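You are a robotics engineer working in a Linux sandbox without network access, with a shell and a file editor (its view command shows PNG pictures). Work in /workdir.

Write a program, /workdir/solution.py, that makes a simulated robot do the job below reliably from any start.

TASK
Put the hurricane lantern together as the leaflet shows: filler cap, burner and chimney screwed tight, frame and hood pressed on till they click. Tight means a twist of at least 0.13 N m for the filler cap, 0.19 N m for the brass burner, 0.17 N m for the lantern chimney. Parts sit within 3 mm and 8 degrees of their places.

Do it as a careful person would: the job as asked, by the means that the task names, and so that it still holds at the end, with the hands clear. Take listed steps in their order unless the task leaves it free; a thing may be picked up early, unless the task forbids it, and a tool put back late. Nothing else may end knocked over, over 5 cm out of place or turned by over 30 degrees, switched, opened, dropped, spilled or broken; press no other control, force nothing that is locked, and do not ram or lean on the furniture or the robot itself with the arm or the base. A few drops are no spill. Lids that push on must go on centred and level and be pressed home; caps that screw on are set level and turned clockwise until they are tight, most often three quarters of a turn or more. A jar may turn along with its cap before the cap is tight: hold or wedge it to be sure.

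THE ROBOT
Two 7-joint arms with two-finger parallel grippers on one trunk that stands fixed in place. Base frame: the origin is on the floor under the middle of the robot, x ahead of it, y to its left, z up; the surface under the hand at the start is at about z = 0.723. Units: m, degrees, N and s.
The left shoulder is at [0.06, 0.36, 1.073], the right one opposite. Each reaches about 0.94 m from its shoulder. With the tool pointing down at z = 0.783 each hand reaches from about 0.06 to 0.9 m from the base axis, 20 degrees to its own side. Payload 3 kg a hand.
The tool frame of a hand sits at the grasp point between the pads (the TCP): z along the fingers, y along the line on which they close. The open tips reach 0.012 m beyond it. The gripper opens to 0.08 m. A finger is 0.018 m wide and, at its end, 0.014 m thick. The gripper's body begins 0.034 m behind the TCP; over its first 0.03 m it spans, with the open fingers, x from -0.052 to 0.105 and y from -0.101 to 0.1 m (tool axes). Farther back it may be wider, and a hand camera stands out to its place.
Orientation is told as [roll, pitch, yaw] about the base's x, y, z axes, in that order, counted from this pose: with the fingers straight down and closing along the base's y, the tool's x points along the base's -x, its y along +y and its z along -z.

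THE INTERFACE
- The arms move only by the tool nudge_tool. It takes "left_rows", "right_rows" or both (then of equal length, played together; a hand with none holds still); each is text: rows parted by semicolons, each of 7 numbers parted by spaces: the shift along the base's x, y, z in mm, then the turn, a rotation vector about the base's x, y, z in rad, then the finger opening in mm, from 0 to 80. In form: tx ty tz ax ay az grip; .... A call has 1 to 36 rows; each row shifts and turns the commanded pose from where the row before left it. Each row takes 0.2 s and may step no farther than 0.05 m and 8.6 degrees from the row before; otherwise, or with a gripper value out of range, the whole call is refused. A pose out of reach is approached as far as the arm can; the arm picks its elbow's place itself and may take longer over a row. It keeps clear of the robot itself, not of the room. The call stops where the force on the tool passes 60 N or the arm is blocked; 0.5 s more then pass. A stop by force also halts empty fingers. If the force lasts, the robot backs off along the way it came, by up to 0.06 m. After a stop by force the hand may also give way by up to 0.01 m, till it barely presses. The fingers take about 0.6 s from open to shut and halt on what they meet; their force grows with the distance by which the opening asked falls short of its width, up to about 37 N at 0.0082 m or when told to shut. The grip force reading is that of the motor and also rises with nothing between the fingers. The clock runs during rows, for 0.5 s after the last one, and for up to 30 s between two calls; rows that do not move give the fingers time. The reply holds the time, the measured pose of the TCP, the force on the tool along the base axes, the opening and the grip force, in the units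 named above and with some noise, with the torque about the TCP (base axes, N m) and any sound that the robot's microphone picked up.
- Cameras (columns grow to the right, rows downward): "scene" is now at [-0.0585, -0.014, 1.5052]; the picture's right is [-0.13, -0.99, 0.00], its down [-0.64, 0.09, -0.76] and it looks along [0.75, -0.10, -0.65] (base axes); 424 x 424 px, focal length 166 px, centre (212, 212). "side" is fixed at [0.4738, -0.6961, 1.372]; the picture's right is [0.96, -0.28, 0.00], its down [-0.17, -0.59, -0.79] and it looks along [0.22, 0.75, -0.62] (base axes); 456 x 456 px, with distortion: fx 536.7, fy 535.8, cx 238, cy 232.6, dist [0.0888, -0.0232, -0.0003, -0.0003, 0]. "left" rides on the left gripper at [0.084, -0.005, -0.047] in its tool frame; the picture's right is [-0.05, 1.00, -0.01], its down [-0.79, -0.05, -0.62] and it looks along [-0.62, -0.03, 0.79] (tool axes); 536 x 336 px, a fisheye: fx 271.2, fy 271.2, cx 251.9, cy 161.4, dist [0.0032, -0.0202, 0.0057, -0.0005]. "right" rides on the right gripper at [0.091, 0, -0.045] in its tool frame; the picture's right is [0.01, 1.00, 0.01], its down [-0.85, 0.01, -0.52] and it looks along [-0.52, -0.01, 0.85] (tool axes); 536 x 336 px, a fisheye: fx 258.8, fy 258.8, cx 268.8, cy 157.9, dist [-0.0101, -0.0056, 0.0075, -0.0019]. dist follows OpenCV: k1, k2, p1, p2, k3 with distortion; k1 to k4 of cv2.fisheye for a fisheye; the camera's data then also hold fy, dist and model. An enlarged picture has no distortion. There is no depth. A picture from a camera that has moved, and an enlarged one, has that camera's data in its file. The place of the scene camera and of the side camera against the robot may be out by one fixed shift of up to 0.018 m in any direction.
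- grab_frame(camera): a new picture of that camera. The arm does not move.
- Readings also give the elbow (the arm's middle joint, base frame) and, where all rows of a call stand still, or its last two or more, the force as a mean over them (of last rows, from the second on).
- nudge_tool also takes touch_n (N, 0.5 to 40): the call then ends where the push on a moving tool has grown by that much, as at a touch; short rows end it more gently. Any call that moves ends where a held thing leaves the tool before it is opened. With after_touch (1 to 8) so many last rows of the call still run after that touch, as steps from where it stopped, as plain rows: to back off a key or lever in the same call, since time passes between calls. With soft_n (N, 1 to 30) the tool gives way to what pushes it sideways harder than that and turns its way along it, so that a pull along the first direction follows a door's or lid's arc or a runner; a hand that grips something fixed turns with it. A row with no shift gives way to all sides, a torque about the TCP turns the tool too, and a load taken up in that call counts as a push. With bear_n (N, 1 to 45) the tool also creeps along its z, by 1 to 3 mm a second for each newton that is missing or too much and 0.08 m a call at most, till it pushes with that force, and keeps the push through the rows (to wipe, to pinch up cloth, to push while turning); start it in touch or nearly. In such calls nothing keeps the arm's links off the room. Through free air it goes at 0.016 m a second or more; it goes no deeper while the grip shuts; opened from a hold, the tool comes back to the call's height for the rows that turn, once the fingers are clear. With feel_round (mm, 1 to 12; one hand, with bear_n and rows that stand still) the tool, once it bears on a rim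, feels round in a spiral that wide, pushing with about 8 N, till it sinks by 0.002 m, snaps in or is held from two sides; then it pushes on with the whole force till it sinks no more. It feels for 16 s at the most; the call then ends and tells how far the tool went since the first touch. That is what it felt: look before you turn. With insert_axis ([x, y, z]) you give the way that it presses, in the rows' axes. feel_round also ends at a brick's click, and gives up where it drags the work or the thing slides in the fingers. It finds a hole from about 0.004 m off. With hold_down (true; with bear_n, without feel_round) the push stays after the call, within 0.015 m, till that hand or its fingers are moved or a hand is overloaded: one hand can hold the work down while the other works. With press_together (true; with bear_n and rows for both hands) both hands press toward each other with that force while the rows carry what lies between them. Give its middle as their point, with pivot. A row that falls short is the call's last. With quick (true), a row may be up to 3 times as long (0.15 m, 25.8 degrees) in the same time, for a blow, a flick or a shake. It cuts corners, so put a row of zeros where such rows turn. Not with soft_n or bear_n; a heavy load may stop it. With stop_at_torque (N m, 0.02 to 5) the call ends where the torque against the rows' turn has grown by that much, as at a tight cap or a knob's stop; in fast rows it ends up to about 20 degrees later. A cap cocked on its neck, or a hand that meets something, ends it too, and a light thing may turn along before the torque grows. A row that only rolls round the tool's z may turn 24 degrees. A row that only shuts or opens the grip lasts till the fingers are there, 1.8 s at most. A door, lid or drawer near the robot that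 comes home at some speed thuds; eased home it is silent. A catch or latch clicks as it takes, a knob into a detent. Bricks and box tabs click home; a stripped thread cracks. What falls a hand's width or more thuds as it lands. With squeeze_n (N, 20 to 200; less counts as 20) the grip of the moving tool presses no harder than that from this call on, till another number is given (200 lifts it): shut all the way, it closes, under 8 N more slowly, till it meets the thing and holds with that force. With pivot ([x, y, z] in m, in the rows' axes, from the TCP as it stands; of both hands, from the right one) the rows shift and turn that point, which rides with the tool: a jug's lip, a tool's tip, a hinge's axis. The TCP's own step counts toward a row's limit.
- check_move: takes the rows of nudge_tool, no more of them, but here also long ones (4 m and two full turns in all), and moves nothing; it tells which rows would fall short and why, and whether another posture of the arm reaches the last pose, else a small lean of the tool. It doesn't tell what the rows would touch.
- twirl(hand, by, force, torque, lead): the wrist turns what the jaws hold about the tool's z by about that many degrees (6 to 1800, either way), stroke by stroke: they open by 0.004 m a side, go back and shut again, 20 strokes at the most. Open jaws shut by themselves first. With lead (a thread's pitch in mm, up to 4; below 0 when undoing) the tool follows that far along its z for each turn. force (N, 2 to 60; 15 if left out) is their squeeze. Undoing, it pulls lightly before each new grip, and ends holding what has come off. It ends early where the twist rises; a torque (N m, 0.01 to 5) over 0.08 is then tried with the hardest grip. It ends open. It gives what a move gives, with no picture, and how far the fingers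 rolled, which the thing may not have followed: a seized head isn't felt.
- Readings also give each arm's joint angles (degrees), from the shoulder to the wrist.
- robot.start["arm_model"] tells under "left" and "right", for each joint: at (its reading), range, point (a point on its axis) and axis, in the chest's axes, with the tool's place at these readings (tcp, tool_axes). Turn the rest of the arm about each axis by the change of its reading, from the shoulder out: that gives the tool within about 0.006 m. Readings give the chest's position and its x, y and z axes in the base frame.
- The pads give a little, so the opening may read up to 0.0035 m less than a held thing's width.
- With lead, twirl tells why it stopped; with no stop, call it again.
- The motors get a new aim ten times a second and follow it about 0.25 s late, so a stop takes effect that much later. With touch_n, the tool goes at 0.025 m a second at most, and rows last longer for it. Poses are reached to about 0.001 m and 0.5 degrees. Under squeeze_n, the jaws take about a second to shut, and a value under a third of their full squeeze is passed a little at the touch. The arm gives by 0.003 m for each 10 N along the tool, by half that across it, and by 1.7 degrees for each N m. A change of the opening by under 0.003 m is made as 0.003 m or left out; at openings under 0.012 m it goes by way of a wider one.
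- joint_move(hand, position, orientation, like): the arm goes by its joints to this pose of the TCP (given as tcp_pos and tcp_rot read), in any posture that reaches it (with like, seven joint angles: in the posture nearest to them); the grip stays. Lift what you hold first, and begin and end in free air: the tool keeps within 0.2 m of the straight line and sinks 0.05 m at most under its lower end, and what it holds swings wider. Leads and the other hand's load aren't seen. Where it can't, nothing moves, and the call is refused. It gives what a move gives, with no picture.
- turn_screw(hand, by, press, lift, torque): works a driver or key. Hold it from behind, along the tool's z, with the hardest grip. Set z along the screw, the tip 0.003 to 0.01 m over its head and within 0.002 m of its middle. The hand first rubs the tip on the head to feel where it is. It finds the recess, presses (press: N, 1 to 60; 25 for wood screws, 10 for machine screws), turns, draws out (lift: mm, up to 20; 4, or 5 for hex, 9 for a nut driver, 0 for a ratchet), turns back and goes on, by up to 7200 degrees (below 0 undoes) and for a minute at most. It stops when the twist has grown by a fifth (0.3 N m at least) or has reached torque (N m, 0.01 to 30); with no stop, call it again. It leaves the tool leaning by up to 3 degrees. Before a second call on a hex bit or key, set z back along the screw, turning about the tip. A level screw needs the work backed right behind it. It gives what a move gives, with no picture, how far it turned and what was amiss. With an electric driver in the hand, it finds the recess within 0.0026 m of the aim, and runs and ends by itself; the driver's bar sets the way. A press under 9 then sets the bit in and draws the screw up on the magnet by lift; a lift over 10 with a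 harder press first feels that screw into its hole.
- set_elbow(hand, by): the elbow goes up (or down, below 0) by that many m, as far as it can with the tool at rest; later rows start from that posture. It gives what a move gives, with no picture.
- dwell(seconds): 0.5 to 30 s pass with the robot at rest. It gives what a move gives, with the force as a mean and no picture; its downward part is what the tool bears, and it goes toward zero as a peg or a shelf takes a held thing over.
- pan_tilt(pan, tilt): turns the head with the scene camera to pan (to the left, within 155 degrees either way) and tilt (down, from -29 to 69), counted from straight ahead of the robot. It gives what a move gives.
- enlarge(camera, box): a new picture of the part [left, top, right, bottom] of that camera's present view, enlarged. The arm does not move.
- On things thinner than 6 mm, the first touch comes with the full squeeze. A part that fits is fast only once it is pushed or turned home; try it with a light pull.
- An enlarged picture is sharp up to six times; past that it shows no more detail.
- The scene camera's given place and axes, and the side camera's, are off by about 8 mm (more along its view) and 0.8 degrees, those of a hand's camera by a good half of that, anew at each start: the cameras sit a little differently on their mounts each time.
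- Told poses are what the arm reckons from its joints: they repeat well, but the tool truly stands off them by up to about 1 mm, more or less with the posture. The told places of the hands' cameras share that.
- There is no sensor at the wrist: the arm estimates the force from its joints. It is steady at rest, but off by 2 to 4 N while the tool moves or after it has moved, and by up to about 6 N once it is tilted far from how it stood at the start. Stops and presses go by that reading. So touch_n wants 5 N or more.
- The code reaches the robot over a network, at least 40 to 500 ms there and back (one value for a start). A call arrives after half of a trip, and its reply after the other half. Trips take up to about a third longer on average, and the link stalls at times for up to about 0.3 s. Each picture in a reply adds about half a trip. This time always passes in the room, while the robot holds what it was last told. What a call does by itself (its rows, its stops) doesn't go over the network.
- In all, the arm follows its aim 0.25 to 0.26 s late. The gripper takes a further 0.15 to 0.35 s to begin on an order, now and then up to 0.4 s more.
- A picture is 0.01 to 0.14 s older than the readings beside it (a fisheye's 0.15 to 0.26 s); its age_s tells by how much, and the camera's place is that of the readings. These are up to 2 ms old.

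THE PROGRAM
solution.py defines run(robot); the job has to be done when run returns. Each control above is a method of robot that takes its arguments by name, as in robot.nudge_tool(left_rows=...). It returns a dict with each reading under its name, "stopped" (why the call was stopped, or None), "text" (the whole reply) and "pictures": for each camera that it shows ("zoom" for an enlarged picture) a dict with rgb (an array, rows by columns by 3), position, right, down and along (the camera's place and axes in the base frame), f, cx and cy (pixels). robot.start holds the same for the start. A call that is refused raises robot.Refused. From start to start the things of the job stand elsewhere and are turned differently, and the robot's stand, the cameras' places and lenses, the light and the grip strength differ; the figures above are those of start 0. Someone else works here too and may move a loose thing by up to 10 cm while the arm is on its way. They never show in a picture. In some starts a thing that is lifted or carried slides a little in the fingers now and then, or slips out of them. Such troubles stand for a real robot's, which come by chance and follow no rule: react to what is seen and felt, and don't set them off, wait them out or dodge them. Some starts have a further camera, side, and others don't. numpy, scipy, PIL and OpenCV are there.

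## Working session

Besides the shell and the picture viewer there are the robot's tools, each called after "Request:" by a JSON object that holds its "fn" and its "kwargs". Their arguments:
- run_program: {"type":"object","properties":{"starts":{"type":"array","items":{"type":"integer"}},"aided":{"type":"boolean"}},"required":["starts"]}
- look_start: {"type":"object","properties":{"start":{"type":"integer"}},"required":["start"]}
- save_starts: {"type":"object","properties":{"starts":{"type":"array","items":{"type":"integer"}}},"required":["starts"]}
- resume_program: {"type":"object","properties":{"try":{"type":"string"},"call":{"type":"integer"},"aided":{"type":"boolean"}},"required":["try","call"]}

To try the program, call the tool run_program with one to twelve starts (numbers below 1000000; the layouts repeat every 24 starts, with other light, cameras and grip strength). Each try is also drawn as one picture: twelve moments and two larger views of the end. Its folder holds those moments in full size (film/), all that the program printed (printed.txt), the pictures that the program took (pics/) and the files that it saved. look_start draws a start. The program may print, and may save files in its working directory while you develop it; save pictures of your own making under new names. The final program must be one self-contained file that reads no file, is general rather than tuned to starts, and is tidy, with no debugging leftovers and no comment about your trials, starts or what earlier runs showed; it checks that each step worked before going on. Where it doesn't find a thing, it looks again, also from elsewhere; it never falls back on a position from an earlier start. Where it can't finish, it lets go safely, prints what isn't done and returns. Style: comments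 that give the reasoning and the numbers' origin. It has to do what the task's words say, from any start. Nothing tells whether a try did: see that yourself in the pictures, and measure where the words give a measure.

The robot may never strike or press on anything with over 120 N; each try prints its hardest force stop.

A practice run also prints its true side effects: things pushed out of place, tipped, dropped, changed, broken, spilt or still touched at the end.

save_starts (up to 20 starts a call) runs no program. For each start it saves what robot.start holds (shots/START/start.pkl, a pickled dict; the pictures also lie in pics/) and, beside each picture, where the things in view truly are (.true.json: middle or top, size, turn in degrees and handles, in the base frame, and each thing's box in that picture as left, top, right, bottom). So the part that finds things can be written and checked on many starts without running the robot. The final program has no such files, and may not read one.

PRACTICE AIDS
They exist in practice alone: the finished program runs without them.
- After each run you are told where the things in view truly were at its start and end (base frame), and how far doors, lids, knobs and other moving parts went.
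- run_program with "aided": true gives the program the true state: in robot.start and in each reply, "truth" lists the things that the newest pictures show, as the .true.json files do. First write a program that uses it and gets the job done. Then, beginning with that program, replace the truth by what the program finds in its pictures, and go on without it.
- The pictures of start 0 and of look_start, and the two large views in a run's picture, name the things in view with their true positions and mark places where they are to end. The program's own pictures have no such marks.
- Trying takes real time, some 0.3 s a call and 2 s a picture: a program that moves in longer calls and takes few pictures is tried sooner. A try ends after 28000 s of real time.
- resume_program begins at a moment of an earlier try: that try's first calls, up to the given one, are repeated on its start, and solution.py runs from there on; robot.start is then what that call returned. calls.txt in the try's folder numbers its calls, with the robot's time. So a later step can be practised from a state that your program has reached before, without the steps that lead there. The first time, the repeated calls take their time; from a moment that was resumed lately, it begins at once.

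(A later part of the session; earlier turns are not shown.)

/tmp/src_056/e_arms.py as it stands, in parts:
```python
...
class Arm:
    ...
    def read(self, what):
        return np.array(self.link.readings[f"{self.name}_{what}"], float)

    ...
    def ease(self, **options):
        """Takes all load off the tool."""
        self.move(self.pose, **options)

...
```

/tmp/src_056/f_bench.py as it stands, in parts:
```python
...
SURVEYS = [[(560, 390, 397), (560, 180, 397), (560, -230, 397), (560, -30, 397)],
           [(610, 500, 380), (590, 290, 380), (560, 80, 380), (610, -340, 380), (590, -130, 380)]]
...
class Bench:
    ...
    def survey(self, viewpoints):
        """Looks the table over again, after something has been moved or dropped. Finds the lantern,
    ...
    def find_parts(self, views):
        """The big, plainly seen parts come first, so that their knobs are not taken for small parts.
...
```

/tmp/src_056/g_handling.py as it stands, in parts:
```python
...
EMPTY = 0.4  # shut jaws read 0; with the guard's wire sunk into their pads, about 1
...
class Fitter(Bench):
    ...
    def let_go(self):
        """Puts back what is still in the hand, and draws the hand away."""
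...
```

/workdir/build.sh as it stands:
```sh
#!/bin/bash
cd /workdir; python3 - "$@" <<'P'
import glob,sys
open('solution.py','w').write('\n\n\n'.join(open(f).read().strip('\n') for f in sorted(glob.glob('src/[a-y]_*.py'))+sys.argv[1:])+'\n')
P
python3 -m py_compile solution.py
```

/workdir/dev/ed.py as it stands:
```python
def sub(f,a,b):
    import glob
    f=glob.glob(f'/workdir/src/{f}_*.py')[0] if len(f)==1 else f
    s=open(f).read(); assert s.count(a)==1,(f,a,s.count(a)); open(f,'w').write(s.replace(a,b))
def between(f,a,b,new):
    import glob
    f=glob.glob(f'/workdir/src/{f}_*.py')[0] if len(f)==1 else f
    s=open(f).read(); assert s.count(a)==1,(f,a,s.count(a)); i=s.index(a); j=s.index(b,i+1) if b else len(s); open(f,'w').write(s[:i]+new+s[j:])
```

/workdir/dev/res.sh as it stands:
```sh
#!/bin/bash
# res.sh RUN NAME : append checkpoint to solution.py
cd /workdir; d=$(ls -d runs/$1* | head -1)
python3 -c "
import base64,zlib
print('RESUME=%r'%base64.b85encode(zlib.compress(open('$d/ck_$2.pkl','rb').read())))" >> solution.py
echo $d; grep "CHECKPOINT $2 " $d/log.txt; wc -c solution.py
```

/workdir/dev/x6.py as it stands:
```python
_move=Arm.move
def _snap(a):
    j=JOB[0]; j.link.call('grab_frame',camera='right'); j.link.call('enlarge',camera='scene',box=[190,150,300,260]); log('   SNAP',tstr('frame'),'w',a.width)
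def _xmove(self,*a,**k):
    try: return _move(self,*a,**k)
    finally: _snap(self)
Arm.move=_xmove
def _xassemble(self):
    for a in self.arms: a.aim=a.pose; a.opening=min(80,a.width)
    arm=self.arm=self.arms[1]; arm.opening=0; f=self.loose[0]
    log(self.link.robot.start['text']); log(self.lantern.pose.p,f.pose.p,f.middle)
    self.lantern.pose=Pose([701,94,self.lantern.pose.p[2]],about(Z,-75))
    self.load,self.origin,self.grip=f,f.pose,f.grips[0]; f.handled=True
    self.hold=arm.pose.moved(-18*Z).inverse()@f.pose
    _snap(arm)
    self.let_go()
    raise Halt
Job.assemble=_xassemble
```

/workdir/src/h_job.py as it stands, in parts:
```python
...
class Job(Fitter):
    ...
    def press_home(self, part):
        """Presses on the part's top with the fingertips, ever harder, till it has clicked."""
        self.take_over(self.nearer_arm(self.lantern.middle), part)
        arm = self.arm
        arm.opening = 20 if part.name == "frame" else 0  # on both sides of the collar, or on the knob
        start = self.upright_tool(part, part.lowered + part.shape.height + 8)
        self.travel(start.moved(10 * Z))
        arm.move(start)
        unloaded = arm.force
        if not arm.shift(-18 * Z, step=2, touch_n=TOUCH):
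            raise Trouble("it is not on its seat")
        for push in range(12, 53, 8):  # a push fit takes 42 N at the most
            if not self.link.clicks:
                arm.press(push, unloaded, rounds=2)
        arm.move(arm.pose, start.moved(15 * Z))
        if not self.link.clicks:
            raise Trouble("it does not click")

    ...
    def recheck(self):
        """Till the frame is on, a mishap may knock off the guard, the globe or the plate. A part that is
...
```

```bash
cd /workdir; d=$(ls -dt runs/* | head -1); echo $d; cut -c1-200 $d/log.txt | grep -v -E "^(left|chest|head)"; ls $d/pics | grep png | tr '\n' ' '
```

```text
runs/057_start152
t: 1201.3
right_tcp_pos: [0.6783, -0.1164, 0.7811]
right_tcp_rot: [0.2, 30.6, 1.8]
right_wrist_force: [1.5, 0.1, -0.8]
right_wrist_torque: [-0.03, 0.09, -0.19]
right_gripper_width: 0.0052
right_gripper_force: 0.1
right_joint angles: [15.6, 63.7, 5.5, 59.0, 4.1, 86.7, 16.3]
right_elbow: [0.3659, -0.266, 1.1391]
right joints allow a turn about the tool's z of: [110.0, -240.0]
stopped in row 5 (right hand): the held thing left the tool; the commanded pose is now the measured one
[700.81  69.8  721.05] [ 556.45 -119.6   718.02] [ 613.52 -118.    737.68]
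   SNAP T:frame [607, -118, 737] y92 t71 z[688, 787] w 5.2
>> let_go (1864s)
  #698 let_go t1204/1.6  r [ 678.1 -116.3 791. ] [ 0.2 30.6 1.8] F[ 1.6 -1.1 0.3] Mz-0.26 w0.0 
   SNAP T:frame [607, -118, 737] y92 t71 z[688, 787] w 0.0
>> set_down (1868s)
  #701 travel t1207/1.7  r [ 678.1 -116.3 790.9] [ 0.2 30.6 1.8] F[ 1.6 -1.1 0.3] Mz-0.24 w0.0 
   SNAP T:frame [607, -118, 737] y92 t71 z[688, 787] w 0.0
  #704 travel t1210/1.3  r [ 677.9 -116.7 771.3] [ 0.2 30.6 1.8] F[0.6 0.3 1.7] Mz-0.15 w0.0 
   SNAP T:frame [607, -118, 737] y92 t71 z[688, 787] w 0.0
  #707 set_down t1213/2.0 {'touch_n': 8} r [ 678.4 -116.8 760.1] [ 0.2 30.6 1.8] F[-0.1 -1.9 2.1] Mz-0.1 w0.0 
   SNAP T:frame [607, -118, 737] y92 t71 z[688, 787] w 0.0
  #710 ease t1216/2.3  r [ 678.4 -117. 760.5] [ 0.3 30.5 1.8] F[ 0.8 -0.5 0.5] Mz-0.1 w52.9 
   SNAP T:frame [597, -131, 737] y100 t71 z[688, 787] w 52.900000000000006
  #713 release t1219/1.6  r [ 693.6 -116.4 791.1] [ 0.3 30.5 1.8] F[ 0.1 -1.4 0.9] Mz-0.21 w52.9 
   SNAP T:frame [597, -131, 737] y100 t71 z[688, 787] w 52.900000000000006
  #716 ease t1222/1.7  r [ 693.6 -116.4 791.1] [ 0.3 30.5 1.8] F[ 0.2 -1.3 0.9] Mz-0.21 w60.8 
   SNAP T:frame [597, -131, 737] y100 t71 z[688, 787] w 60.8
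  #719 let_go t1226/1.7  r [ 693.4 -116.5 821.7] [ 0.3 30.5 1.8] F[ 0.3 -1. -0.9] Mz-0.32 w60.8 
   SNAP T:frame [597, -131, 737] y100 t71 z[688, 787] w 60.8
  #722 travel t1232/3.9  r [ 450.7 -420.1 1012.8] [0.1 0.2 0. ] F[-0.5 -0.1 -1.2] Mz-0.09 w60.8 
   SNAP T:frame [597, -131, 737] y100 t71 z[688, 787] w 60.8
END 1897s {'grab_frame': 9, 'enlarge': 7, 'nudge_tool': 18}
608_right.png 609_zoom.png 611_right.png 612_zoom.png 614_right.png 615_zoom.png 617_right.png 618_zoom.png 620_right.png 621_zoom.png 623_right.png 624_zoom.png 626_right.png 627_zoom.png 629_right.png 630_zoom.png 632_right.png 633_zoom.png 635_right.png 636_zoom.png 
```

```bash
cd /workdir && cat > dev/e_.py <<'P'
from ed import *
sub('g','''        arm = self.arm
        if self.load and arm.width > EMPTY:
''','''        arm = self.arm
        if self.load:  # fingers that have just lost it are still on their way shut
            arm.ease(jaws=0)
        if self.load and arm.width > EMPTY:
''')
P
cd dev && python3 e_.py; cd ..; python3 - <<'P'
s=open('/workdir/dev/x6.py').read()
s=s.replace("    self.let_go()\n","    self.let_go(); Arm.move=_move\n    views=self.survey(SURVEYS[0]); self.recheck(); self.find_parts(views); print([p.name for p in self.loose])\n")
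open('/workdir/dev/x6.py','w').write(s)
P
./build.sh dev/dbg.py dev/x6.py && dev/res.sh 040_start104 frame
```

```text
runs/040_start104
CHECKPOINT frame call 695
134759 solution.py
```

Request:
{"fn": "resume_program", "kwargs": {"try": "056_start152", "call": 550, "aided": true}}

```text
start 152: the program ran to its end; ended at 1316 s after 48 calls; force stops 0; side effects: none; picture: runs/058_start152/film.png
truly, at the start (base frame, m): lantern tank middle [0.785, 0.066, 0.745], turned -98.0 degrees; wick holder middle [0.722, 0.437, 0.748], turned 42.0 degrees; burner cone middle [0.753, -0.04, 0.746], turned 141.0 degrees; globe plate middle [0.829, 0.359, 0.737], turned -120.0 degrees; glass globe middle [0.705, -0.198, 0.758], turned -87.0 degrees; wire guard middle [0.86, -0.188, 0.745], turned 152.0 degrees; filler cap middle [0.718, 0.279, 0.728], turned -151.0 degrees; brass burner middle [0.574, 0.077, 0.73], turned 46.0 degrees; lantern frame middle [0.614, -0.118, 0.737], turned 92.0 degrees; lantern chimney middle [0.847, 0.191, 0.737], turned 136.0 degrees; lantern hood middle [0.668, 0.222, 0.736], turned -68.0 degrees; yellow baby t-shirt middle [0.737, -0.388, 0.75], its own corners (two of the hem, then the upper outer ends) [[0.702, -0.405, 0.725], [0.693, -0.34, 0.72], [0.702, -0.325, 0.719], [0.797, -0.444, 0.719]], the middle of its top edge [0.729, -0.352, 0.752], 21% lying open; pink washing basket middle [0.732, -0.383, 0.746], turned -96.0 degrees; grey felt board middle [0.753, 0.088, 0.737], turned -96.0 degrees
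truly, at the end (base frame, m): lantern tank middle [0.701, 0.094, 0.745], turned -75.0 degrees; wick holder middle [0.701, 0.094, 0.776], turned -48.0 degrees; burner cone middle [0.701, 0.093, 0.78], turned -164.0 degrees; globe plate middle [0.701, 0.093, 0.785], turned -134.0 degrees; glass globe middle [0.701, 0.093, 0.821], turned -75.0 degrees; wire guard middle [0.701, 0.093, 0.808], turned 157.0 degrees; filler cap middle [0.66, 0.083, 0.762], turned -108.0 degrees; lantern frame middle [0.607, -0.118, 0.737], turned 92.0 degrees; lantern chimney middle [0.847, 0.19, 0.737], turned 136.0 degrees; lantern hood middle [0.668, 0.222, 0.736], turned -68.0 degrees; grey felt board middle [0.753, 0.088, 0.737], turned -96.0 degrees; yellow baby t-shirt middle [0.737, -0.388, 0.75], its own corners (two of the hem, then the upper outer ends) [[0.702, -0.405, 0.725], [0.693, -0.34, 0.72], [0.702, -0.325, 0.719], [0.797, -0.444, 0.719]], the middle of its top edge [0.729, -0.352, 0.752], 21% lying open; pink washing basket middle [0.732, -0.383, 0.746], turned -96.0 degrees
['guard', 'frame', 'chimney', 'hood']
calls 743 306s
```

```bash
cd /workdir; d=$(ls -dt runs/* | head -1); echo $d; cut -c1-170 $d/log.txt | grep -E "SNAP|let_go|ease|^<<|!!|Error"; ./build.sh; awk 'length>120' solution.py | wc -l; grep -c -i -E "truth|dbg|debug|open\(|pickle|resume|imwrite|start [0-9]" solution.py; cp solution.py /tmp/solution_059.py
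```

```text
runs/058_start152
   SNAP T:frame [607, -118, 737] y92 t71 z[688, 787] w 5.2
>> let_go (5s)
  #698 ease t1204/2.0  r [ 678.2 -116.4 781.3] [ 0.2 30.6 1.8] F[ 1.5 -0.4 -0.7] Mz-0.22 w0.0 
   SNAP T:frame [607, -118, 737] y92 t71 z[688, 787] w 0.0
  #701 ease t1207/1.8  r [ 678.2 -116.4 781.3] [ 0.2 30.6 1.8] F[ 1.5 -0.5 -0.6] Mz-0.21 w7.9 
   SNAP T:frame [607, -118, 737] y92 t71 z[688, 787] w 7.9
  #704 let_go t1210/2.1  r [ 678.2 -116.4 811.5] [ 0.2 30.6 1.8] F[-0.2 -0.5 -0.4] Mz-0.24 w7.9 
   SNAP T:frame [607, -118, 737] y92 t71 z[688, 787] w 7.9
   SNAP T:frame [607, -118, 737] y92 t71 z[688, 787] w 7.9
<< inspect frame high missing off [-141.  -210.2  -16.1] tilt 71.0 T:tank [701, 94, 745] y-75 t0 z[721, 769] | T:frame [607, -118, 737] y92 t71 z[688, 787]
<< inspect guard high askew off [ 1.7 -0.2  3.3] tilt 0.6 T:tank [701, 94, 745] y-75 t0 z[721, 769] | T:guard [701, 93, 808] y157 t0 z[782, 833]
<< find_parts guard 42 t158/0 | frame 11 t71/71 | chimney 7 t1/0 | hood 8 t2/0
0
0
```

```bash
cd /workdir && cmp solution.py /tmp/solution_059.py && wc solution.py && awk 'length>120' solution.py | wc -l && grep -n "open(\|pickle\|imwrite\|\.save(" solution.py | head
```

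```text
  2058  13407 108096 solution.py
0
```

Request:
{"fn": "run_program", "kwargs": {"starts": [157,158,159,160,161,162,163,164,165,166]}}

```text
start 157: the program ran to its end; ended at 1409 s after 711 calls; force stops 0; side effects: none; picture: runs/059_start157/film.png
truly, at the start (base frame, m): lantern tank middle [0.836, 0.153, 0.749], turned 177.0 degrees; wick holder middle [0.766, 0.45, 0.738], turned 163.0 degrees; burner cone middle [0.595, 0.369, 0.75], turned 157.0 degrees; globe plate middle [0.784, 0.36, 0.742], turned -96.0 degrees; glass globe middle [0.888, -0.061, 0.763], turned -84.0 degrees; wire guard middle [0.84, -0.207, 0.75], turned -45.0 degrees; filler cap middle [0.62, 0.214, 0.733], turned -63.0 degrees; brass burner middle [0.682, 0.246, 0.741], turned -48.0 degrees; lantern frame middle [0.723, -0.159, 0.747], turned 90.0 degrees; lantern chimney middle [0.662, -0.018, 0.742], turned 5.0 degrees; lantern hood middle [0.664, 0.109, 0.74], turned -140.0 degrees; teal pile middle [0.737, 0.548, 0.768], turned -84.0 degrees; folded baby t-shirt middle [0.744, 0.547, 0.748], turned -83.0 degrees; folded baby t-shirt middle [0.739, 0.548, 0.728], turned -85.0 degrees; yellow baby t-shirt middle [0.845, -0.39, 0.755], its own corners (two of the hem, then the upper outer ends) [[0.813, -0.413, 0.729], [0.791, -0.351, 0.724], [0.797, -0.335, 0.723], [0.915, -0.432, 0.724]], the middle of its top edge [0.829, -0.355, 0.756], 21% lying open; grey felt board middle [0.764, 0.08, 0.742], turned -84.0 degrees
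truly, at the end (base frame, m): lantern tank middle [0.761, 0.166, 0.749], turned -78.0 degrees; wick holder middle [0.761, 0.166, 0.78], turned -13.0 degrees; burner cone middle [0.761, 0.166, 0.784], turned 110.0 degrees; globe plate middle [0.761, 0.166, 0.789], turned -115.0 degrees; glass globe middle [0.761, 0.165, 0.825], turned -55.0 degrees; wire guard middle [0.761, 0.165, 0.812], turned -14.0 degrees; filler cap middle [0.72, 0.157, 0.766], turned -35.0 degrees; brass burner middle [0.761, 0.166, 0.775], turned -33.0 degrees; lantern frame middle [0.761, 0.166, 0.819], turned 102.0 degrees; lantern chimney middle [0.761, 0.166, 0.888], turned 164.0 degrees; lantern hood middle [0.761, 0.166, 0.912], turned 157.0 degrees; teal pile middle [0.737, 0.55, 0.768], turned -83.0 degrees; folded baby t-shirt middle [0.744, 0.547, 0.748], turned -83.0 degrees; folded baby t-shirt middle [0.74, 0.548, 0.728], turned -84.0 degrees
The lantern is together.

start 158: the program ran to its end; ended at 1478 s after 691 calls; force stops 0; side effects: none; picture: runs/059_start158/film.png
truly, at the start (base frame, m): lantern tank middle [0.786, 0.086, 0.745], turned 155.0 degrees; wick holder middle [0.828, 0.436, 0.748], turned 113.0 degrees; burner cone middle [0.786, 0.202, 0.746], turned 133.0 degrees; globe plate middle [0.822, 0.384, 0.737], turned -12.0 degrees; glass globe middle [0.83, -0.048, 0.758], turned 166.0 degrees; wire guard middle [0.799, -0.193, 0.745], turned 138.0 degrees; filler cap middle [0.637, 0.296, 0.728], turned 87.0 degrees; brass burner middle [0.583, 0.082, 0.73], turned -166.0 degrees; lantern frame middle [0.669, -0.181, 0.741], turned -10.0 degrees; lantern chimney middle [0.668, 0.027, 0.738], turned 29.0 degrees; lantern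 hood middle [0.606, 0.204, 0.733], turned 32.0 degrees; yellow baby t-shirt middle [0.77, -0.366, 0.75], its own corners (two of the hem, then the upper outer ends) [[0.735, -0.385, 0.725], [0.723, -0.321, 0.72], [0.731, -0.305, 0.719], [0.833, -0.419, 0.719]], the middle of its top edge [0.76, -0.33, 0.752], 21% lying open; pink washing basket middle [0.764, -0.361, 0.746], turned -93.0 degrees; teal pile middle [0.803, 0.577, 0.764], turned -92.0 degrees; grey felt board middle [0.76, 0.11, 0.737], turned -93.0 degrees; folded baby t-shirt middle [0.81, 0.575, 0.744], turned -92.0 degrees
truly, at the end (base frame, m): lantern tank middle [0.749, 0.099, 0.745], turned -87.0 degrees; wick holder middle [0.749, 0.099, 0.776], turned 86.0 degrees; burner cone middle [0.75, 0.1, 0.779], turned 60.0 degrees; globe plate middle [0.75, 0.1, 0.784], turned -40.0 degrees; glass globe middle [0.75, 0.1, 0.82], turned -176.0 degrees; wire guard middle [0.75, 0.1, 0.808], turned -173.0 degrees; filler cap middle [0.706, 0.097, 0.762], turned -177.0 degrees; brass burner middle [0.749, 0.099, 0.77], turned -15.0 degrees; lantern frame middle [0.749, 0.099, 0.815], turned 93.0 degrees; lantern chimney middle [0.749, 0.099, 0.884], turned 178.0 degrees; lantern hood middle [0.749, 0.099, 0.908], turned 23.0 degrees; yellow baby t-shirt middle [0.77, -0.366, 0.75], its own corners (two of the hem, then the upper outer ends) [[0.735, -0.385, 0.725], [0.723, -0.321, 0.72], [0.731, -0.305, 0.719], [0.833, -0.419, 0.719]], the middle of its top edge [0.76, -0.33, 0.752], 21% lying open; pink washing basket middle [0.764, -0.361, 0.746], turned -93.0 degrees
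cap: it has been moved
The lantern is together.

start 159: the program ran to its end; ended at 1569 s after 716 calls; force stops 0; side effects: none; picture: runs/059_start159/film.png
truly, at the start (base frame, m): lantern tank middle [0.764, 0.197, 0.743], turned -6.0 degrees; wick holder middle [0.779, 0.343, 0.746], turned -51.0 degrees; burner cone middle [0.688, 0.016, 0.744], turned -63.0 degrees; globe plate middle [0.813, 0.409, 0.735], turned -59.0 degrees; glass globe middle [0.873, 0.022, 0.756], turned -40.0 degrees; wire guard middle [0.828, -0.112, 0.743], turned 109.0 degrees; filler cap middle [0.646, 0.345, 0.726], turned 106.0 degrees; brass burner middle [0.584, 0.113, 0.728], turned 122.0 degrees; lantern frame middle [0.682, -0.102, 0.737], turned 87.0 degrees; lantern chimney middle [0.891, 0.274, 0.735], turned -22.0 degrees; lantern hood middle [0.739, 0.306, 0.734], turned 39.0 degrees; yellow baby t-shirt middle [0.812, -0.334, 0.749], its own corners (two of the hem, then the upper outer ends) [[0.778, -0.354, 0.723], [0.762, -0.291, 0.718], [0.769, -0.275, 0.718], [0.878, -0.382, 0.718]], the middle of its top edge [0.8, -0.298, 0.75], 21% lying open; pink washing basket middle [0.806, -0.329, 0.742], turned -89.0 degrees; grey felt board middle [0.771, 0.141, 0.735], turned -89.0 degrees
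truly, at the end (base frame, m): lantern tank middle [0.686, 0.135, 0.743], turned -82.0 degrees; wick holder middle [0.686, 0.136, 0.772], turned -103.0 degrees; burner cone middle [0.686, 0.135, 0.776], turned -43.0 degrees; globe plate middle [0.686, 0.135, 0.781], turned -73.0 degrees; glass globe middle [0.687, 0.135, 0.815], turned -29.0 degrees; wire guard middle [0.686, 0.135, 0.803], turned 122.0 degrees; filler cap middle [0.645, 0.13, 0.759], turned -6.0 degrees; brass burner middle [0.686, 0.135, 0.767], turned 28.0 degrees; lantern frame middle [0.686, 0.135, 0.81], turned 98.0 degrees; lantern chimney middle [0.686, 0.135, 0.877], turned 86.0 degrees; lantern hood middle [0.686, 0.135, 0.9], turned 18.0 degrees
globe: it is not where it was seen
The lantern is together.

start 160: the program ran to its end; ended at 1500 s after 728 calls; force stops 0; side effects: none; picture: runs/059_start160/film.png
truly, at the start (base frame, m): lantern tank middle [0.779, 0.105, 0.742], turned -18.0 degrees; wick holder middle [0.823, 0.456, 0.745], turned 159.0 degrees; burner cone middle [0.636, 0.014, 0.743], turned 125.0 degrees; globe plate middle [0.76, 0.4, 0.734], turned -3.0 degrees; glass globe middle [0.816, -0.013, 0.755], turned -170.0 degrees; wire guard middle [0.854, -0.137, 0.742], turned -129.0 degrees; filler cap middle [0.584, 0.266, 0.725], turned -37.0 degrees; brass burner middle [0.684, 0.259, 0.733], turned 133.0 degrees; lantern frame middle [0.692, -0.155, 0.736], turned 61.0 degrees; lantern chimney middle [0.855, 0.234, 0.734], turned 165.0 degrees; lantern hood middle [0.595, 0.174, 0.732], turned -105.0 degrees; yellow baby t-shirt middle [0.828, -0.352, 0.746], its own corners (two of the hem, then the upper outer ends)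 [[0.797, -0.375, 0.721], [0.774, -0.314, 0.716], [0.78, -0.297, 0.715], [0.899, -0.394, 0.715]], the middle of its top edge [0.813, -0.318, 0.748], 21% lying open; grey felt board middle [0.743, 0.117, 0.734], turned -83.0 degrees
truly, at the end (base frame, m): lantern tank middle [0.697, 0.108, 0.742], turned -78.0 degrees; wick holder middle [0.697, 0.109, 0.773], turned 142.0 degrees; burner cone middle [0.697, 0.109, 0.777], turned 92.0 degrees; globe plate middle [0.697, 0.108, 0.782], turned -5.0 degrees; glass globe middle [0.697, 0.109, 0.818], turned -158.0 degrees; wire guard middle [0.697, 0.109, 0.805], turned -144.0 degrees; filler cap middle [0.655, 0.099, 0.759], turned -79.0 degrees; brass burner middle [0.697, 0.108, 0.767], turned 173.0 degrees; lantern frame middle [0.697, 0.108, 0.812], turned 102.0 degrees; lantern chimney middle [0.697, 0.108, 0.882], turned 170.0 degrees; lantern hood middle [0.697, 0.108, 0.906], turned -122.0 degrees; teal pile middle [0.711, 0.585, 0.76], turned -83.0 degrees; folded baby t-shirt middle [0.718, 0.584, 0.74], turned -83.0 degrees; folded baby t-shirt middle [0.713, 0.585, 0.72], turned -84.0 degrees
The lantern is together.

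start 161: the program ran to its end; ended at 1561 s after 647 calls; force stops 0; side effects: none; picture: runs/059_start161/film.png
truly, at the start (base frame, m): lantern tank middle [0.781, 0.204, 0.74], turned -85.0 degrees; wick holder middle [0.765, 0.288, 0.743], turned 0.0 degrees; burner cone middle [0.7, 0.065, 0.741], turned -3.0 degrees; globe plate middle [0.796, 0.454, 0.733], turned -109.0 degrees; glass globe middle [0.875, 0.084, 0.752], turned 44.0 degrees; wire guard middle [0.867, -0.094, 0.74], turned 112.0 degrees; filler cap middle [0.58, 0.207, 0.718], turned -170.0 degrees; brass burner middle [0.65, 0.19, 0.732], turned -60.0 degrees; lantern frame middle [0.739, -0.035, 0.736], turned -174.0 degrees; lantern chimney middle [0.801, 0.338, 0.733], turned -163.0 degrees; lantern hood middle [0.596, 0.021, 0.725], turned -16.0 degrees; yellow baby t-shirt middle [0.822, -0.287, 0.747], its own corners (two of the hem, then the upper outer ends) [[0.79, -0.31, 0.721], [0.769, -0.247, 0.716], [0.776, -0.231, 0.716], [0.891, -0.331, 0.716]], the middle of its top edge [0.808, -0.252, 0.748], 21% lying open; pink washing basket middle [0.816, -0.282, 0.74], turned -85.0 degrees; grey felt board middle [0.766, 0.192, 0.733], turned -86.0 degrees
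truly, at the end (base frame, m): lantern tank middle [0.745, 0.155, 0.74], turned -68.0 degrees; wick holder middle [0.745, 0.155, 0.769], turned 6.0 degrees; burner cone middle [0.745, 0.155, 0.772], turned 64.0 degrees; globe plate middle [0.745, 0.155, 0.777], turned -131.0 degrees; glass globe middle [0.745, 0.155, 0.811], turned 36.0 degrees; wire guard middle [0.745, 0.155, 0.799], turned 135.0 degrees; filler cap middle [0.708, 0.141, 0.756], turned -110.0 degrees; brass burner middle [0.745, 0.155, 0.764], turned 105.0 degrees; lantern frame middle [0.745, 0.155, 0.805], turned 112.0 degrees; lantern chimney middle [0.745, 0.155, 0.87], turned 2.0 degrees; lantern hood middle [0.745, 0.155, 0.893], turned -9.0 degrees; teal pile middle [0.736, 0.653, 0.761], turned -85.0 degrees
The lantern is together.

start 162: the program ran to its end; ended at 1605 s after 774 calls; force stops 0; side effects: none; picture: runs/059_start162/film.png
truly, at the start (base frame, m): lantern tank middle [0.774, 0.026, 0.749], turned -91.0 degrees; wick holder middle [0.878, 0.215, 0.745], turned -105.0 degrees; burner cone middle [0.678, -0.036, 0.75], turned 91.0 degrees; globe plate middle [0.771, 0.318, 0.742], turned -6.0 degrees; glass globe middle [0.836, -0.095, 0.762], turned -119.0 degrees; wire guard middle [0.787, -0.246, 0.75], turned 31.0 degrees; filler cap middle [0.624, 0.248, 0.733], turned 123.0 degrees; brass burner middle [0.697, 0.183, 0.741], turned -128.0 degrees; lantern frame middle [0.661, -0.202, 0.743], turned 104.0 degrees; lantern chimney middle [0.808, 0.232, 0.742], turned 24.0 degrees; lantern hood middle [0.562, -0.102, 0.734], turned 106.0 degrees; teal pile middle [0.729, 0.519, 0.77], turned -85.0 degrees
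truly, at the end (base frame, m): lantern tank middle [0.697, 0.068, 0.749], turned -79.0 degrees; wick holder middle [0.697, 0.068, 0.779], turned -111.0 degrees; burner cone middle [0.696, 0.067, 0.782], turned 119.0 degrees; globe plate middle [0.696, 0.067, 0.787], turned -23.0 degrees; glass globe middle [0.696, 0.068, 0.822], turned -91.0 degrees; wire guard middle [0.696, 0.067, 0.809], turned 60.0 degrees; filler cap middle [0.657, 0.06, 0.765], turned 39.0 degrees; brass burner middle [0.697, 0.068, 0.773], turned 15.0 degrees; lantern frame middle [0.697, 0.068, 0.816], turned 101.0 degrees; lantern chimney middle [0.697, 0.068, 0.882], turned -113.0 degrees; lantern hood middle [0.697, 0.068, 0.905], turned 132.0 degrees; teal pile middle [0.729, 0.519, 0.77], turned -85.0 degrees; folded baby t-shirt middle [0.736, 0.518, 0.749], turned -85.0 degrees; folded baby t-shirt middle [0.732, 0.519, 0.729], turned -86.0 degrees; yellow baby t-shirt middle [0.815, -0.421, 0.756], its own corners (two of the hem, then the upper outer ends) [[0.783, -0.443, 0.73], [0.763, -0.381, 0.725], [0.769, -0.364, 0.724], [0.884, -0.465, 0.724]], the middle of its top edge [0.801, -0.386, 0.757], 21% lying open
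chimney: it has been moved
The lantern is together.

start 163: the program ran to its end; ended at 1493 s after 683 calls; force stops 0; side effects: none; picture: runs/059_start163/film.png
truly, at the start (base frame, m): lantern tank middle [0.801, 0.233, 0.755], turned 16.0 degrees; wick holder middle [0.604, 0.513, 0.758], turned -132.0 degrees; burner cone middle [0.662, 0.143, 0.756], turned -111.0 degrees; globe plate middle [0.791, 0.476, 0.748], turned 59.0 degrees; glass globe middle [0.818, 0.035, 0.768], turned -70.0 degrees; wire guard middle [0.841, -0.049, 0.756], turned -142.0 degrees; filler cap middle [0.634, 0.303, 0.739], turned 161.0 degrees; brass burner middle [0.581, 0.244, 0.74], turned -150.0 degrees; lantern frame middle [0.685, -0.025, 0.751], turned -160.0 degrees; lantern chimney middle [0.823, 0.384, 0.748], turned 174.0 degrees; lantern hood middle [0.572, 0.161, 0.74], turned 70.0 degrees; grey felt board middle [0.769, 0.206, 0.748], turned -84.0 degrees
truly, at the end (base frame, m): lantern tank middle [0.721, 0.239, 0.755], turned -83.0 degrees; wick holder middle [0.721, 0.238, 0.785], turned -170.0 degrees; burner cone middle [0.722, 0.238, 0.789], turned -126.0 degrees; globe plate middle [0.722, 0.238, 0.793], turned 24.0 degrees; glass globe middle [0.722, 0.238, 0.828], turned -61.0 degrees; wire guard middle [0.722, 0.238, 0.816], turned -111.0 degrees; filler cap middle [0.681, 0.234, 0.772], turned -166.0 degrees; brass burner middle [0.721, 0.239, 0.78], turned -53.0 degrees; lantern frame middle [0.721, 0.239, 0.823], turned 97.0 degrees; lantern chimney middle [0.721, 0.239, 0.889], turned -176.0 degrees; lantern hood middle [0.721, 0.239, 0.912], turned 77.0 degrees
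tank: stopped in row 3 (left hand): the held thing left the tool; the commanded pose is now the measured one
The lantern is together.

start 164: the program ran to its end; ended at 1395 s after 742 calls; force stops 0; side effects: none; picture: runs/059_start164/film.png
truly, at the start (base frame, m): lantern tank middle [0.784, 0.091, 0.75], turned -172.0 degrees; wick holder middle [0.843, 0.235, 0.753], turned -144.0 degrees; burner cone middle [0.7, 0.179, 0.751], turned -173.0 degrees; globe plate middle [0.766, 0.33, 0.743], turned 48.0 degrees; glass globe middle [0.73, -0.104, 0.763], turned -10.0 degrees; wire guard middle [0.861, -0.177, 0.751], turned 148.0 degrees; filler cap middle [0.681, 0.287, 0.734], turned -130.0 degrees; brass burner middle [0.592, 0.222, 0.742], turned 95.0 degrees; lantern frame middle [0.672, -0.209, 0.745], turned -180.0 degrees; lantern chimney middle [0.648, 0.0, 0.743], turned -35.0 degrees; lantern hood middle [0.55, 0.032, 0.735], turned 105.0 degrees; grey felt board middle [0.744, 0.06, 0.743], turned -84.0 degrees; yellow baby t-shirt middle [0.821, -0.41, 0.756], its own corners (two of the hem, then the upper outer ends) [[0.79, -0.433, 0.731], [0.768, -0.371, 0.726], [0.774, -0.355, 0.725], [0.891, -0.453, 0.725]], the middle of its top edge [0.806, -0.375, 0.758], 21% lying open; pink washing basket middle [0.815, -0.405, 0.749], turned -84.0 degrees
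truly, at the end (base frame, m): lantern tank middle [0.736, 0.072, 0.75], turned -82.0 degrees; wick holder middle [0.736, 0.073, 0.78], turned -151.0 degrees; burner cone middle [0.735, 0.072, 0.784], turned 165.0 degrees; globe plate middle [0.735, 0.073, 0.788], turned 27.0 degrees; glass globe middle [0.736, 0.072, 0.823], turned -2.0 degrees; wire guard middle [0.735, 0.073, 0.811], turned 149.0 degrees; filler cap middle [0.695, 0.067, 0.767], turned -83.0 degrees; brass burner middle [0.736, 0.072, 0.775], turned 84.0 degrees; lantern frame middle [0.736, 0.072, 0.817], turned 98.0 degrees; lantern chimney middle [0.736, 0.072, 0.884], turned -138.0 degrees; lantern hood middle [0.736, 0.072, 0.907], turned 113.0 degrees; teal pile middle [0.721, 0.528, 0.77], turned -84.0 degrees; folded baby t-shirt middle [0.728, 0.527, 0.75], turned -84.0 degrees; folded baby t-shirt middle [0.723, 0.529, 0.73], turned -85.0 degrees
The lantern is together.

start 165: the program ran to its end; ended at 1382 s after 736 calls; force stops 0; side effects: none; picture: runs/059_start165/film.png
truly, at the start (base frame, m): lantern tank middle [0.773, 0.053, 0.748], turned -82.0 degrees; wick holder middle [0.87, 0.123, 0.751], turned 166.0 degrees; burner cone middle [0.789, 0.162, 0.749], turned 67.0 degrees; globe plate middle [0.798, 0.294, 0.741], turned 48.0 degrees; glass globe middle [0.841, -0.099, 0.761], turned 41.0 degrees; wire guard middle [0.828, -0.247, 0.749], turned 29.0 degrees; filler cap middle [0.56, -0.166, 0.726], turned 61.0 degrees; brass burner middle [0.655, 0.022, 0.74], turned 75.0 degrees; lantern frame middle [0.696, -0.262, 0.742], turned 141.0 degrees; lantern chimney middle [0.669, -0.04, 0.741], turned 98.0 degrees; lantern hood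 middle [0.569, 0.134, 0.733], turned -116.0 degrees; grey felt board middle [0.759, 0.031, 0.741], turned -88.0 degrees; teal pile middle [0.762, 0.497, 0.769], turned -89.0 degrees; folded baby t-shirt middle [0.769, 0.495, 0.749], turned -88.0 degrees; folded baby t-shirt middle [0.764, 0.497, 0.729], turned -90.0 degrees; yellow baby t-shirt middle [0.785, -0.447, 0.755], its own corners (two of the hem, then the upper outer ends) [[0.751, -0.467, 0.729], [0.735, -0.404, 0.724], [0.742, -0.388, 0.724], [0.851, -0.496, 0.724]], the middle of its top edge [0.773, -0.411, 0.756], 21% lying open
truly, at the end (base frame, m): lantern tank middle [0.749, 0.044, 0.748], turned -92.0 degrees; wick holder middle [0.749, 0.043, 0.777], turned 164.0 degrees; burner cone middle [0.749, 0.044, 0.781], turned 5.0 degrees; globe plate middle [0.749, 0.044, 0.785], turned 16.0 degrees; glass globe middle [0.748, 0.044, 0.819], turned 45.0 degrees; wire guard middle [0.749, 0.044, 0.807], turned 79.0 degrees; filler cap middle [0.709, 0.045, 0.764], turned -81.0 degrees; brass burner middle [0.749, 0.044, 0.772], turned -31.0 degrees; lantern frame middle [0.749, 0.044, 0.814], turned 88.0 degrees; lantern chimney middle [0.749, 0.044, 0.879], turned -79.0 degrees; lantern hood middle [0.749, 0.044, 0.902], turned -118.0 degrees; teal pile middle [0.762, 0.497, 0.769], turned -89.0 degrees; folded baby t-shirt middle [0.769, 0.495, 0.749], turned -88.0 degrees; yellow baby t-shirt middle [0.785, -0.447, 0.755], its own corners (two of the hem, then the upper outer ends) [[0.751, -0.467, 0.729], [0.735, -0.404, 0.724], [0.742, -0.388, 0.724], [0.851, -0.496, 0.724]], the middle of its top edge [0.773, -0.411, 0.756], 21% lying open; folded baby t-shirt middle [0.764, 0.497, 0.729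], turned -90.0 degrees; pink washing basket middle [0.779, -0.442, 0.747], turned -89.0 degrees
The lantern is together.

start 166: the program ran to its end; ended at 1478 s after 752 calls; force stops 0; side effects: none; picture: runs/059_start166/film.png
truly, at the start (base frame, m): lantern tank middle [0.808, 0.155, 0.759], turned 84.0 degrees; wick holder middle [0.768, 0.294, 0.762], turned 149.0 degrees; burner cone middle [0.585, 0.438, 0.757], turned -19.0 degrees; globe plate middle [0.785, 0.411, 0.752], turned -141.0 degrees; glass globe middle [0.778, 0.006, 0.772], turned -137.0 degrees; wire guard middle [0.814, -0.148, 0.759], turned 145.0 degrees; filler cap middle [0.621, 0.244, 0.743], turned -73.0 degrees; brass burner middle [0.704, 0.314, 0.751], turned -116.0 degrees; lantern frame middle [0.679, -0.101, 0.755], turned -64.0 degrees; lantern chimney middle [0.664, 0.055, 0.752], turned 88.0 degrees; lantern hood middle [0.528, 0.224, 0.744], turned 130.0 degrees; yellow baby t-shirt middle [0.795, -0.323, 0.766], its own corners (two of the hem, then the upper outer ends) [[0.762, -0.344, 0.741], [0.744, -0.281, 0.736], [0.751, -0.265, 0.735], [0.862, -0.371, 0.735]], the middle of its top edge [0.782, -0.287, 0.768], 21% lying open; pink washing basket middle [0.789, -0.318, 0.76], turned -88.0 degrees; grey felt board middle [0.747, 0.151, 0.752], turned -88.0 degrees
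truly, at the end (base frame, m): lantern tank middle [0.672, 0.156, 0.759], turned -73.0 degrees; wick holder middle [0.671, 0.155, 0.788], turned 121.0 degrees; burner cone middle [0.671, 0.155, 0.791], turned 4.0 degrees; globe plate middle [0.671, 0.155, 0.796], turned -146.0 degrees; glass globe middle [0.671, 0.155, 0.83], turned -134.0 degrees; wire guard middle [0.672, 0.154, 0.818], turned -135.0 degrees; filler cap middle [0.634, 0.144, 0.775], turned 119.0 degrees; brass burner middle [0.672, 0.156, 0.783], turned 106.0 degrees; lantern frame middle [0.672, 0.156, 0.824], turned 107.0 degrees; lantern chimney middle [0.672, 0.156, 0.889], turned -132.0 degrees; lantern hood middle [0.672, 0.156, 0.911], turned 133.0 degrees; teal pile middle [0.754, 0.62, 0.78], turned -88.0 degrees; yellow baby t-shirt middle [0.795, -0.323, 0.766], its own corners (two of the hem, then the upper outer ends) [[0.762, -0.344, 0.741], [0.744, -0.281, 0.736], [0.751, -0.265, 0.735], [0.862, -0.371, 0.735]], the middle of its top edge [0.782, -0.287, 0.768], 21% lying open; pink washing basket middle [0.789, -0.318, 0.76], turned -88.0 degrees; folded baby t-shirt middle [0.761, 0.618, 0.76], turned -87.0 degrees
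The lantern is together.
```

View /workdir/runs/059_start163/film.png

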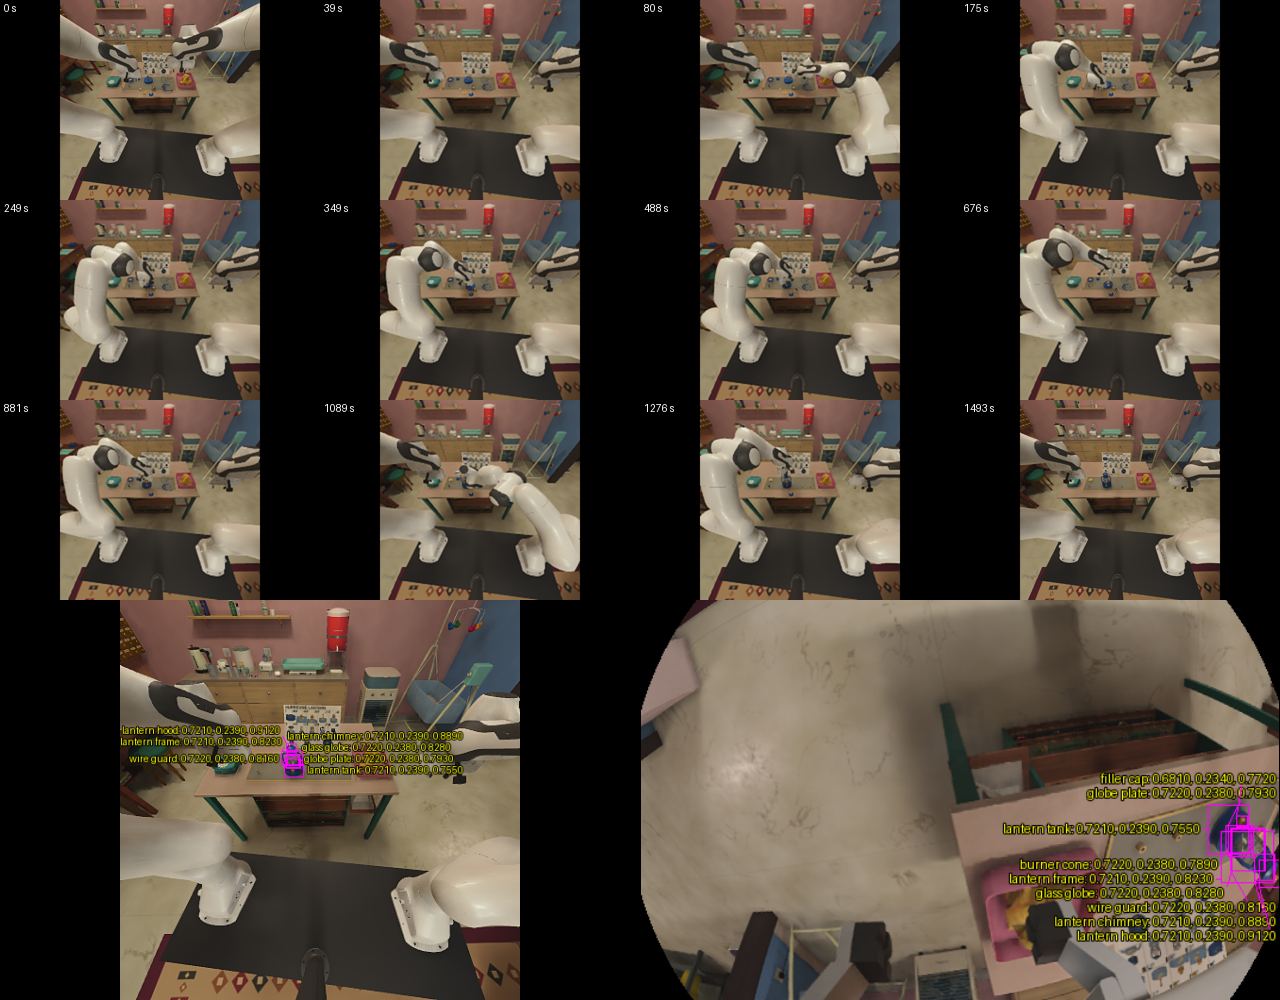

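```bash
cd /workdir && ls runs/059_start163 runs/059_start163/film | head -40; head -c 1500 runs/059_start163/calls.txt; echo; grep -n -i "left the tool" runs/059_start163/calls.txt | head; grep -c -i click runs/059_start1*/calls.txt
```

```text
runs/059_start163:
calls.txt
film
film.png
pics
printed.txt
solution.py

runs/059_start163/film:
00_0s.png
01_39s.png
02_80s.png
03_175s.png
04_249s.png
05_349s.png
06_488s.png
07_676s.png
08_881s.png
09_1089s.png
10_1276s.png
11_1493s.png
1 4.5 s nudge_tool
2 7.7 s nudge_tool
3 7.9 s enlarge
4 8.5 s enlarge
5 9.1 s enlarge
6 9.5 s enlarge
7 13.1 s nudge_tool
8 13.4 s enlarge
9 13.9 s enlarge
10 14.4 s enlarge
11 14.8 s enlarge
12 19.2 s nudge_tool
13 23.3 s nudge_tool
14 23.6 s enlarge
15 24.1 s enlarge
16 24.6 s enlarge
17 25.0 s enlarge
18 28.6 s nudge_tool
19 28.9 s enlarge
20 29.4 s enlarge
21 30.0 s enlarge
22 30.5 s enlarge
23 39.1 s nudge_tool
24 43.7 s nudge_tool
25 44.0 s enlarge
26 44.4 s enlarge
27 47.9 s nudge_tool
28 48.2 s enlarge
29 48.6 s enlarge
30 52.8 s nudge_tool
31 53.1 s enlarge
32 53.6 s enlarge
33 61.8 s nudge_tool
34 68.6 s nudge_tool
35 68.9 s enlarge
36 69.3 s enlarge
37 73.3 s nudge_tool
38 73.6 s enlarge
39 74.0 s enlarge
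40 79.9 s nudge_tool
41 80.2 s enlarge
42 80.6 s enlarge
43 112.2 s set_elbow
44 119.0 s nudge_tool
45 124.2 s nudge_tool
46 124.5 s enlarge
47 128.0 s nudge_tool
48 128.3 s enlarge
49 132.5 s nudge_tool
50 133.9 s nudge_tool
51 134.2 s enlarge
52 135.8 s nudge_tool
53 138.2 s nudge_tool
54 139.6 s nudge_tool
55 141.2 s nudge_tool
56 141.4 s enlarge
57 146.1 s nudge_tool
58 147.4 s nudge_tool
59 149.7 s nudge_tool
60 151.5 s nudge_tool
61 153.7 s nudge_tool
62 156.2 s nudge_tool
63 156.5 s enlarge
64 160.0 s nudge_tool
65 160.2 s enlarge
66 165.6 s nudge_tool
67 165.8 s enlarge
68 169.4 s nudge_tool
69 169.6 s enlarge
70 173.2 s nudge_tool
71 174.6 s nudge_tool
72 174.9 s enlarge
73 176.5 s nudge_tool
74 178.7 s nudge_tool
75 180.0 s nudge_tool
76 182.0 s nudge_to
runs/059_start157/calls.txt:0
runs/059_start158/calls.txt:0
runs/059_start159/calls.txt:0
runs/059_start160/calls.txt:0
runs/059_start161/calls.txt:0
runs/059_start162/calls.txt:0
runs/059_start163/calls.txt:0
runs/059_start164/calls.txt:0
runs/059_start165/calls.txt:0
runs/059_start166/calls.txt:0
```

```bash
cd /workdir && cmp solution.py runs/059_start166/solution.py && echo same && grep -n -i "click\|TIGHT\|is together" solution.py | head -70
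```

```text
same
5:again in the fingers, lowered into its seat, screwed tight or pressed home if it is of that kind, and
406:    twist:   what the task calls tight (N m); turn_grip is the grip for that
409:    def __init__(self, scale, name, heights, grips, spare_grips=(), rests=(0,), twist=0, turn_grip=None, clicks=False):
411:        self.name, self.rests, self.twist, self.clicks = name, rests, twist, clicks
474:             [body(65.0, 9.4, 55.5, leans=(80, 95, 110, 125, -80, -95, -110, -125))], (74, 180), clicks=True),
476:        part("hood", (173.2, 167.2, 165.8), [grip(18.0, 19.0)], [body(1.9, 55.4)], (0, 128, 180), clicks=True),
856:    """The line to the robot, with its newest readings and the clicks heard so far."""
859:        self.robot, self.readings, self.clicks = robot, robot.start, 0
868:        self.clicks += bool(re.search("heard:.*(snap|click)", reply["text"]))
1072:    """The height of everything on the table, in cells of 2 mm: tight, and with room to spare."""
1093:        self.tight = np.maximum(ground + prop, cv2.dilate(tops, np.ones((3, 3))))
1102:        """How deep points lie under the tight relief, and under the roomy one."""
1104:        return self.tight[cell] - points[..., 2], self.roomy[cell] - points[..., 2]
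1113:            tight, roomy = self.depths(bulk)
1115:            costs[good] = (25 * np.clip(tight.max(1), 0, 30) + np.clip(roomy, 0, 8).sum(1) / 100
1874:        that has swung the pressed-down lantern round three times is tight."""
1893:            tight, grown = borne == 3, max(arm.twist - untwisted, 0)
1896:            rubbed = arm.pose.p[2] < lowest  # fingertips that have slid onto the lantern feign a tight thread
1901:            if tight or gave:
1903:            if (tight and not rubbed) or swings == 3:
1908:        raise Trouble("it does not get tight")
1920:        """Presses on the part's top with the fingertips, ever harder, till it has clicked."""
1931:            if not self.link.clicks:
1934:        if not self.link.clicks:
1935:            raise Trouble("it does not click")
1975:        to_go = part.lowered - part.seat.p[2] if part.twist or part.clicks else 0
1978:            self.link.clicks = 0
1982:        if part.clicks and not self.link.clicks:
1997:        lantern.shape = lantern.shape.joined(part.shape, part.seat, firmly=part.twist or part.clicks)
2051:        print("The lantern is together.")
```

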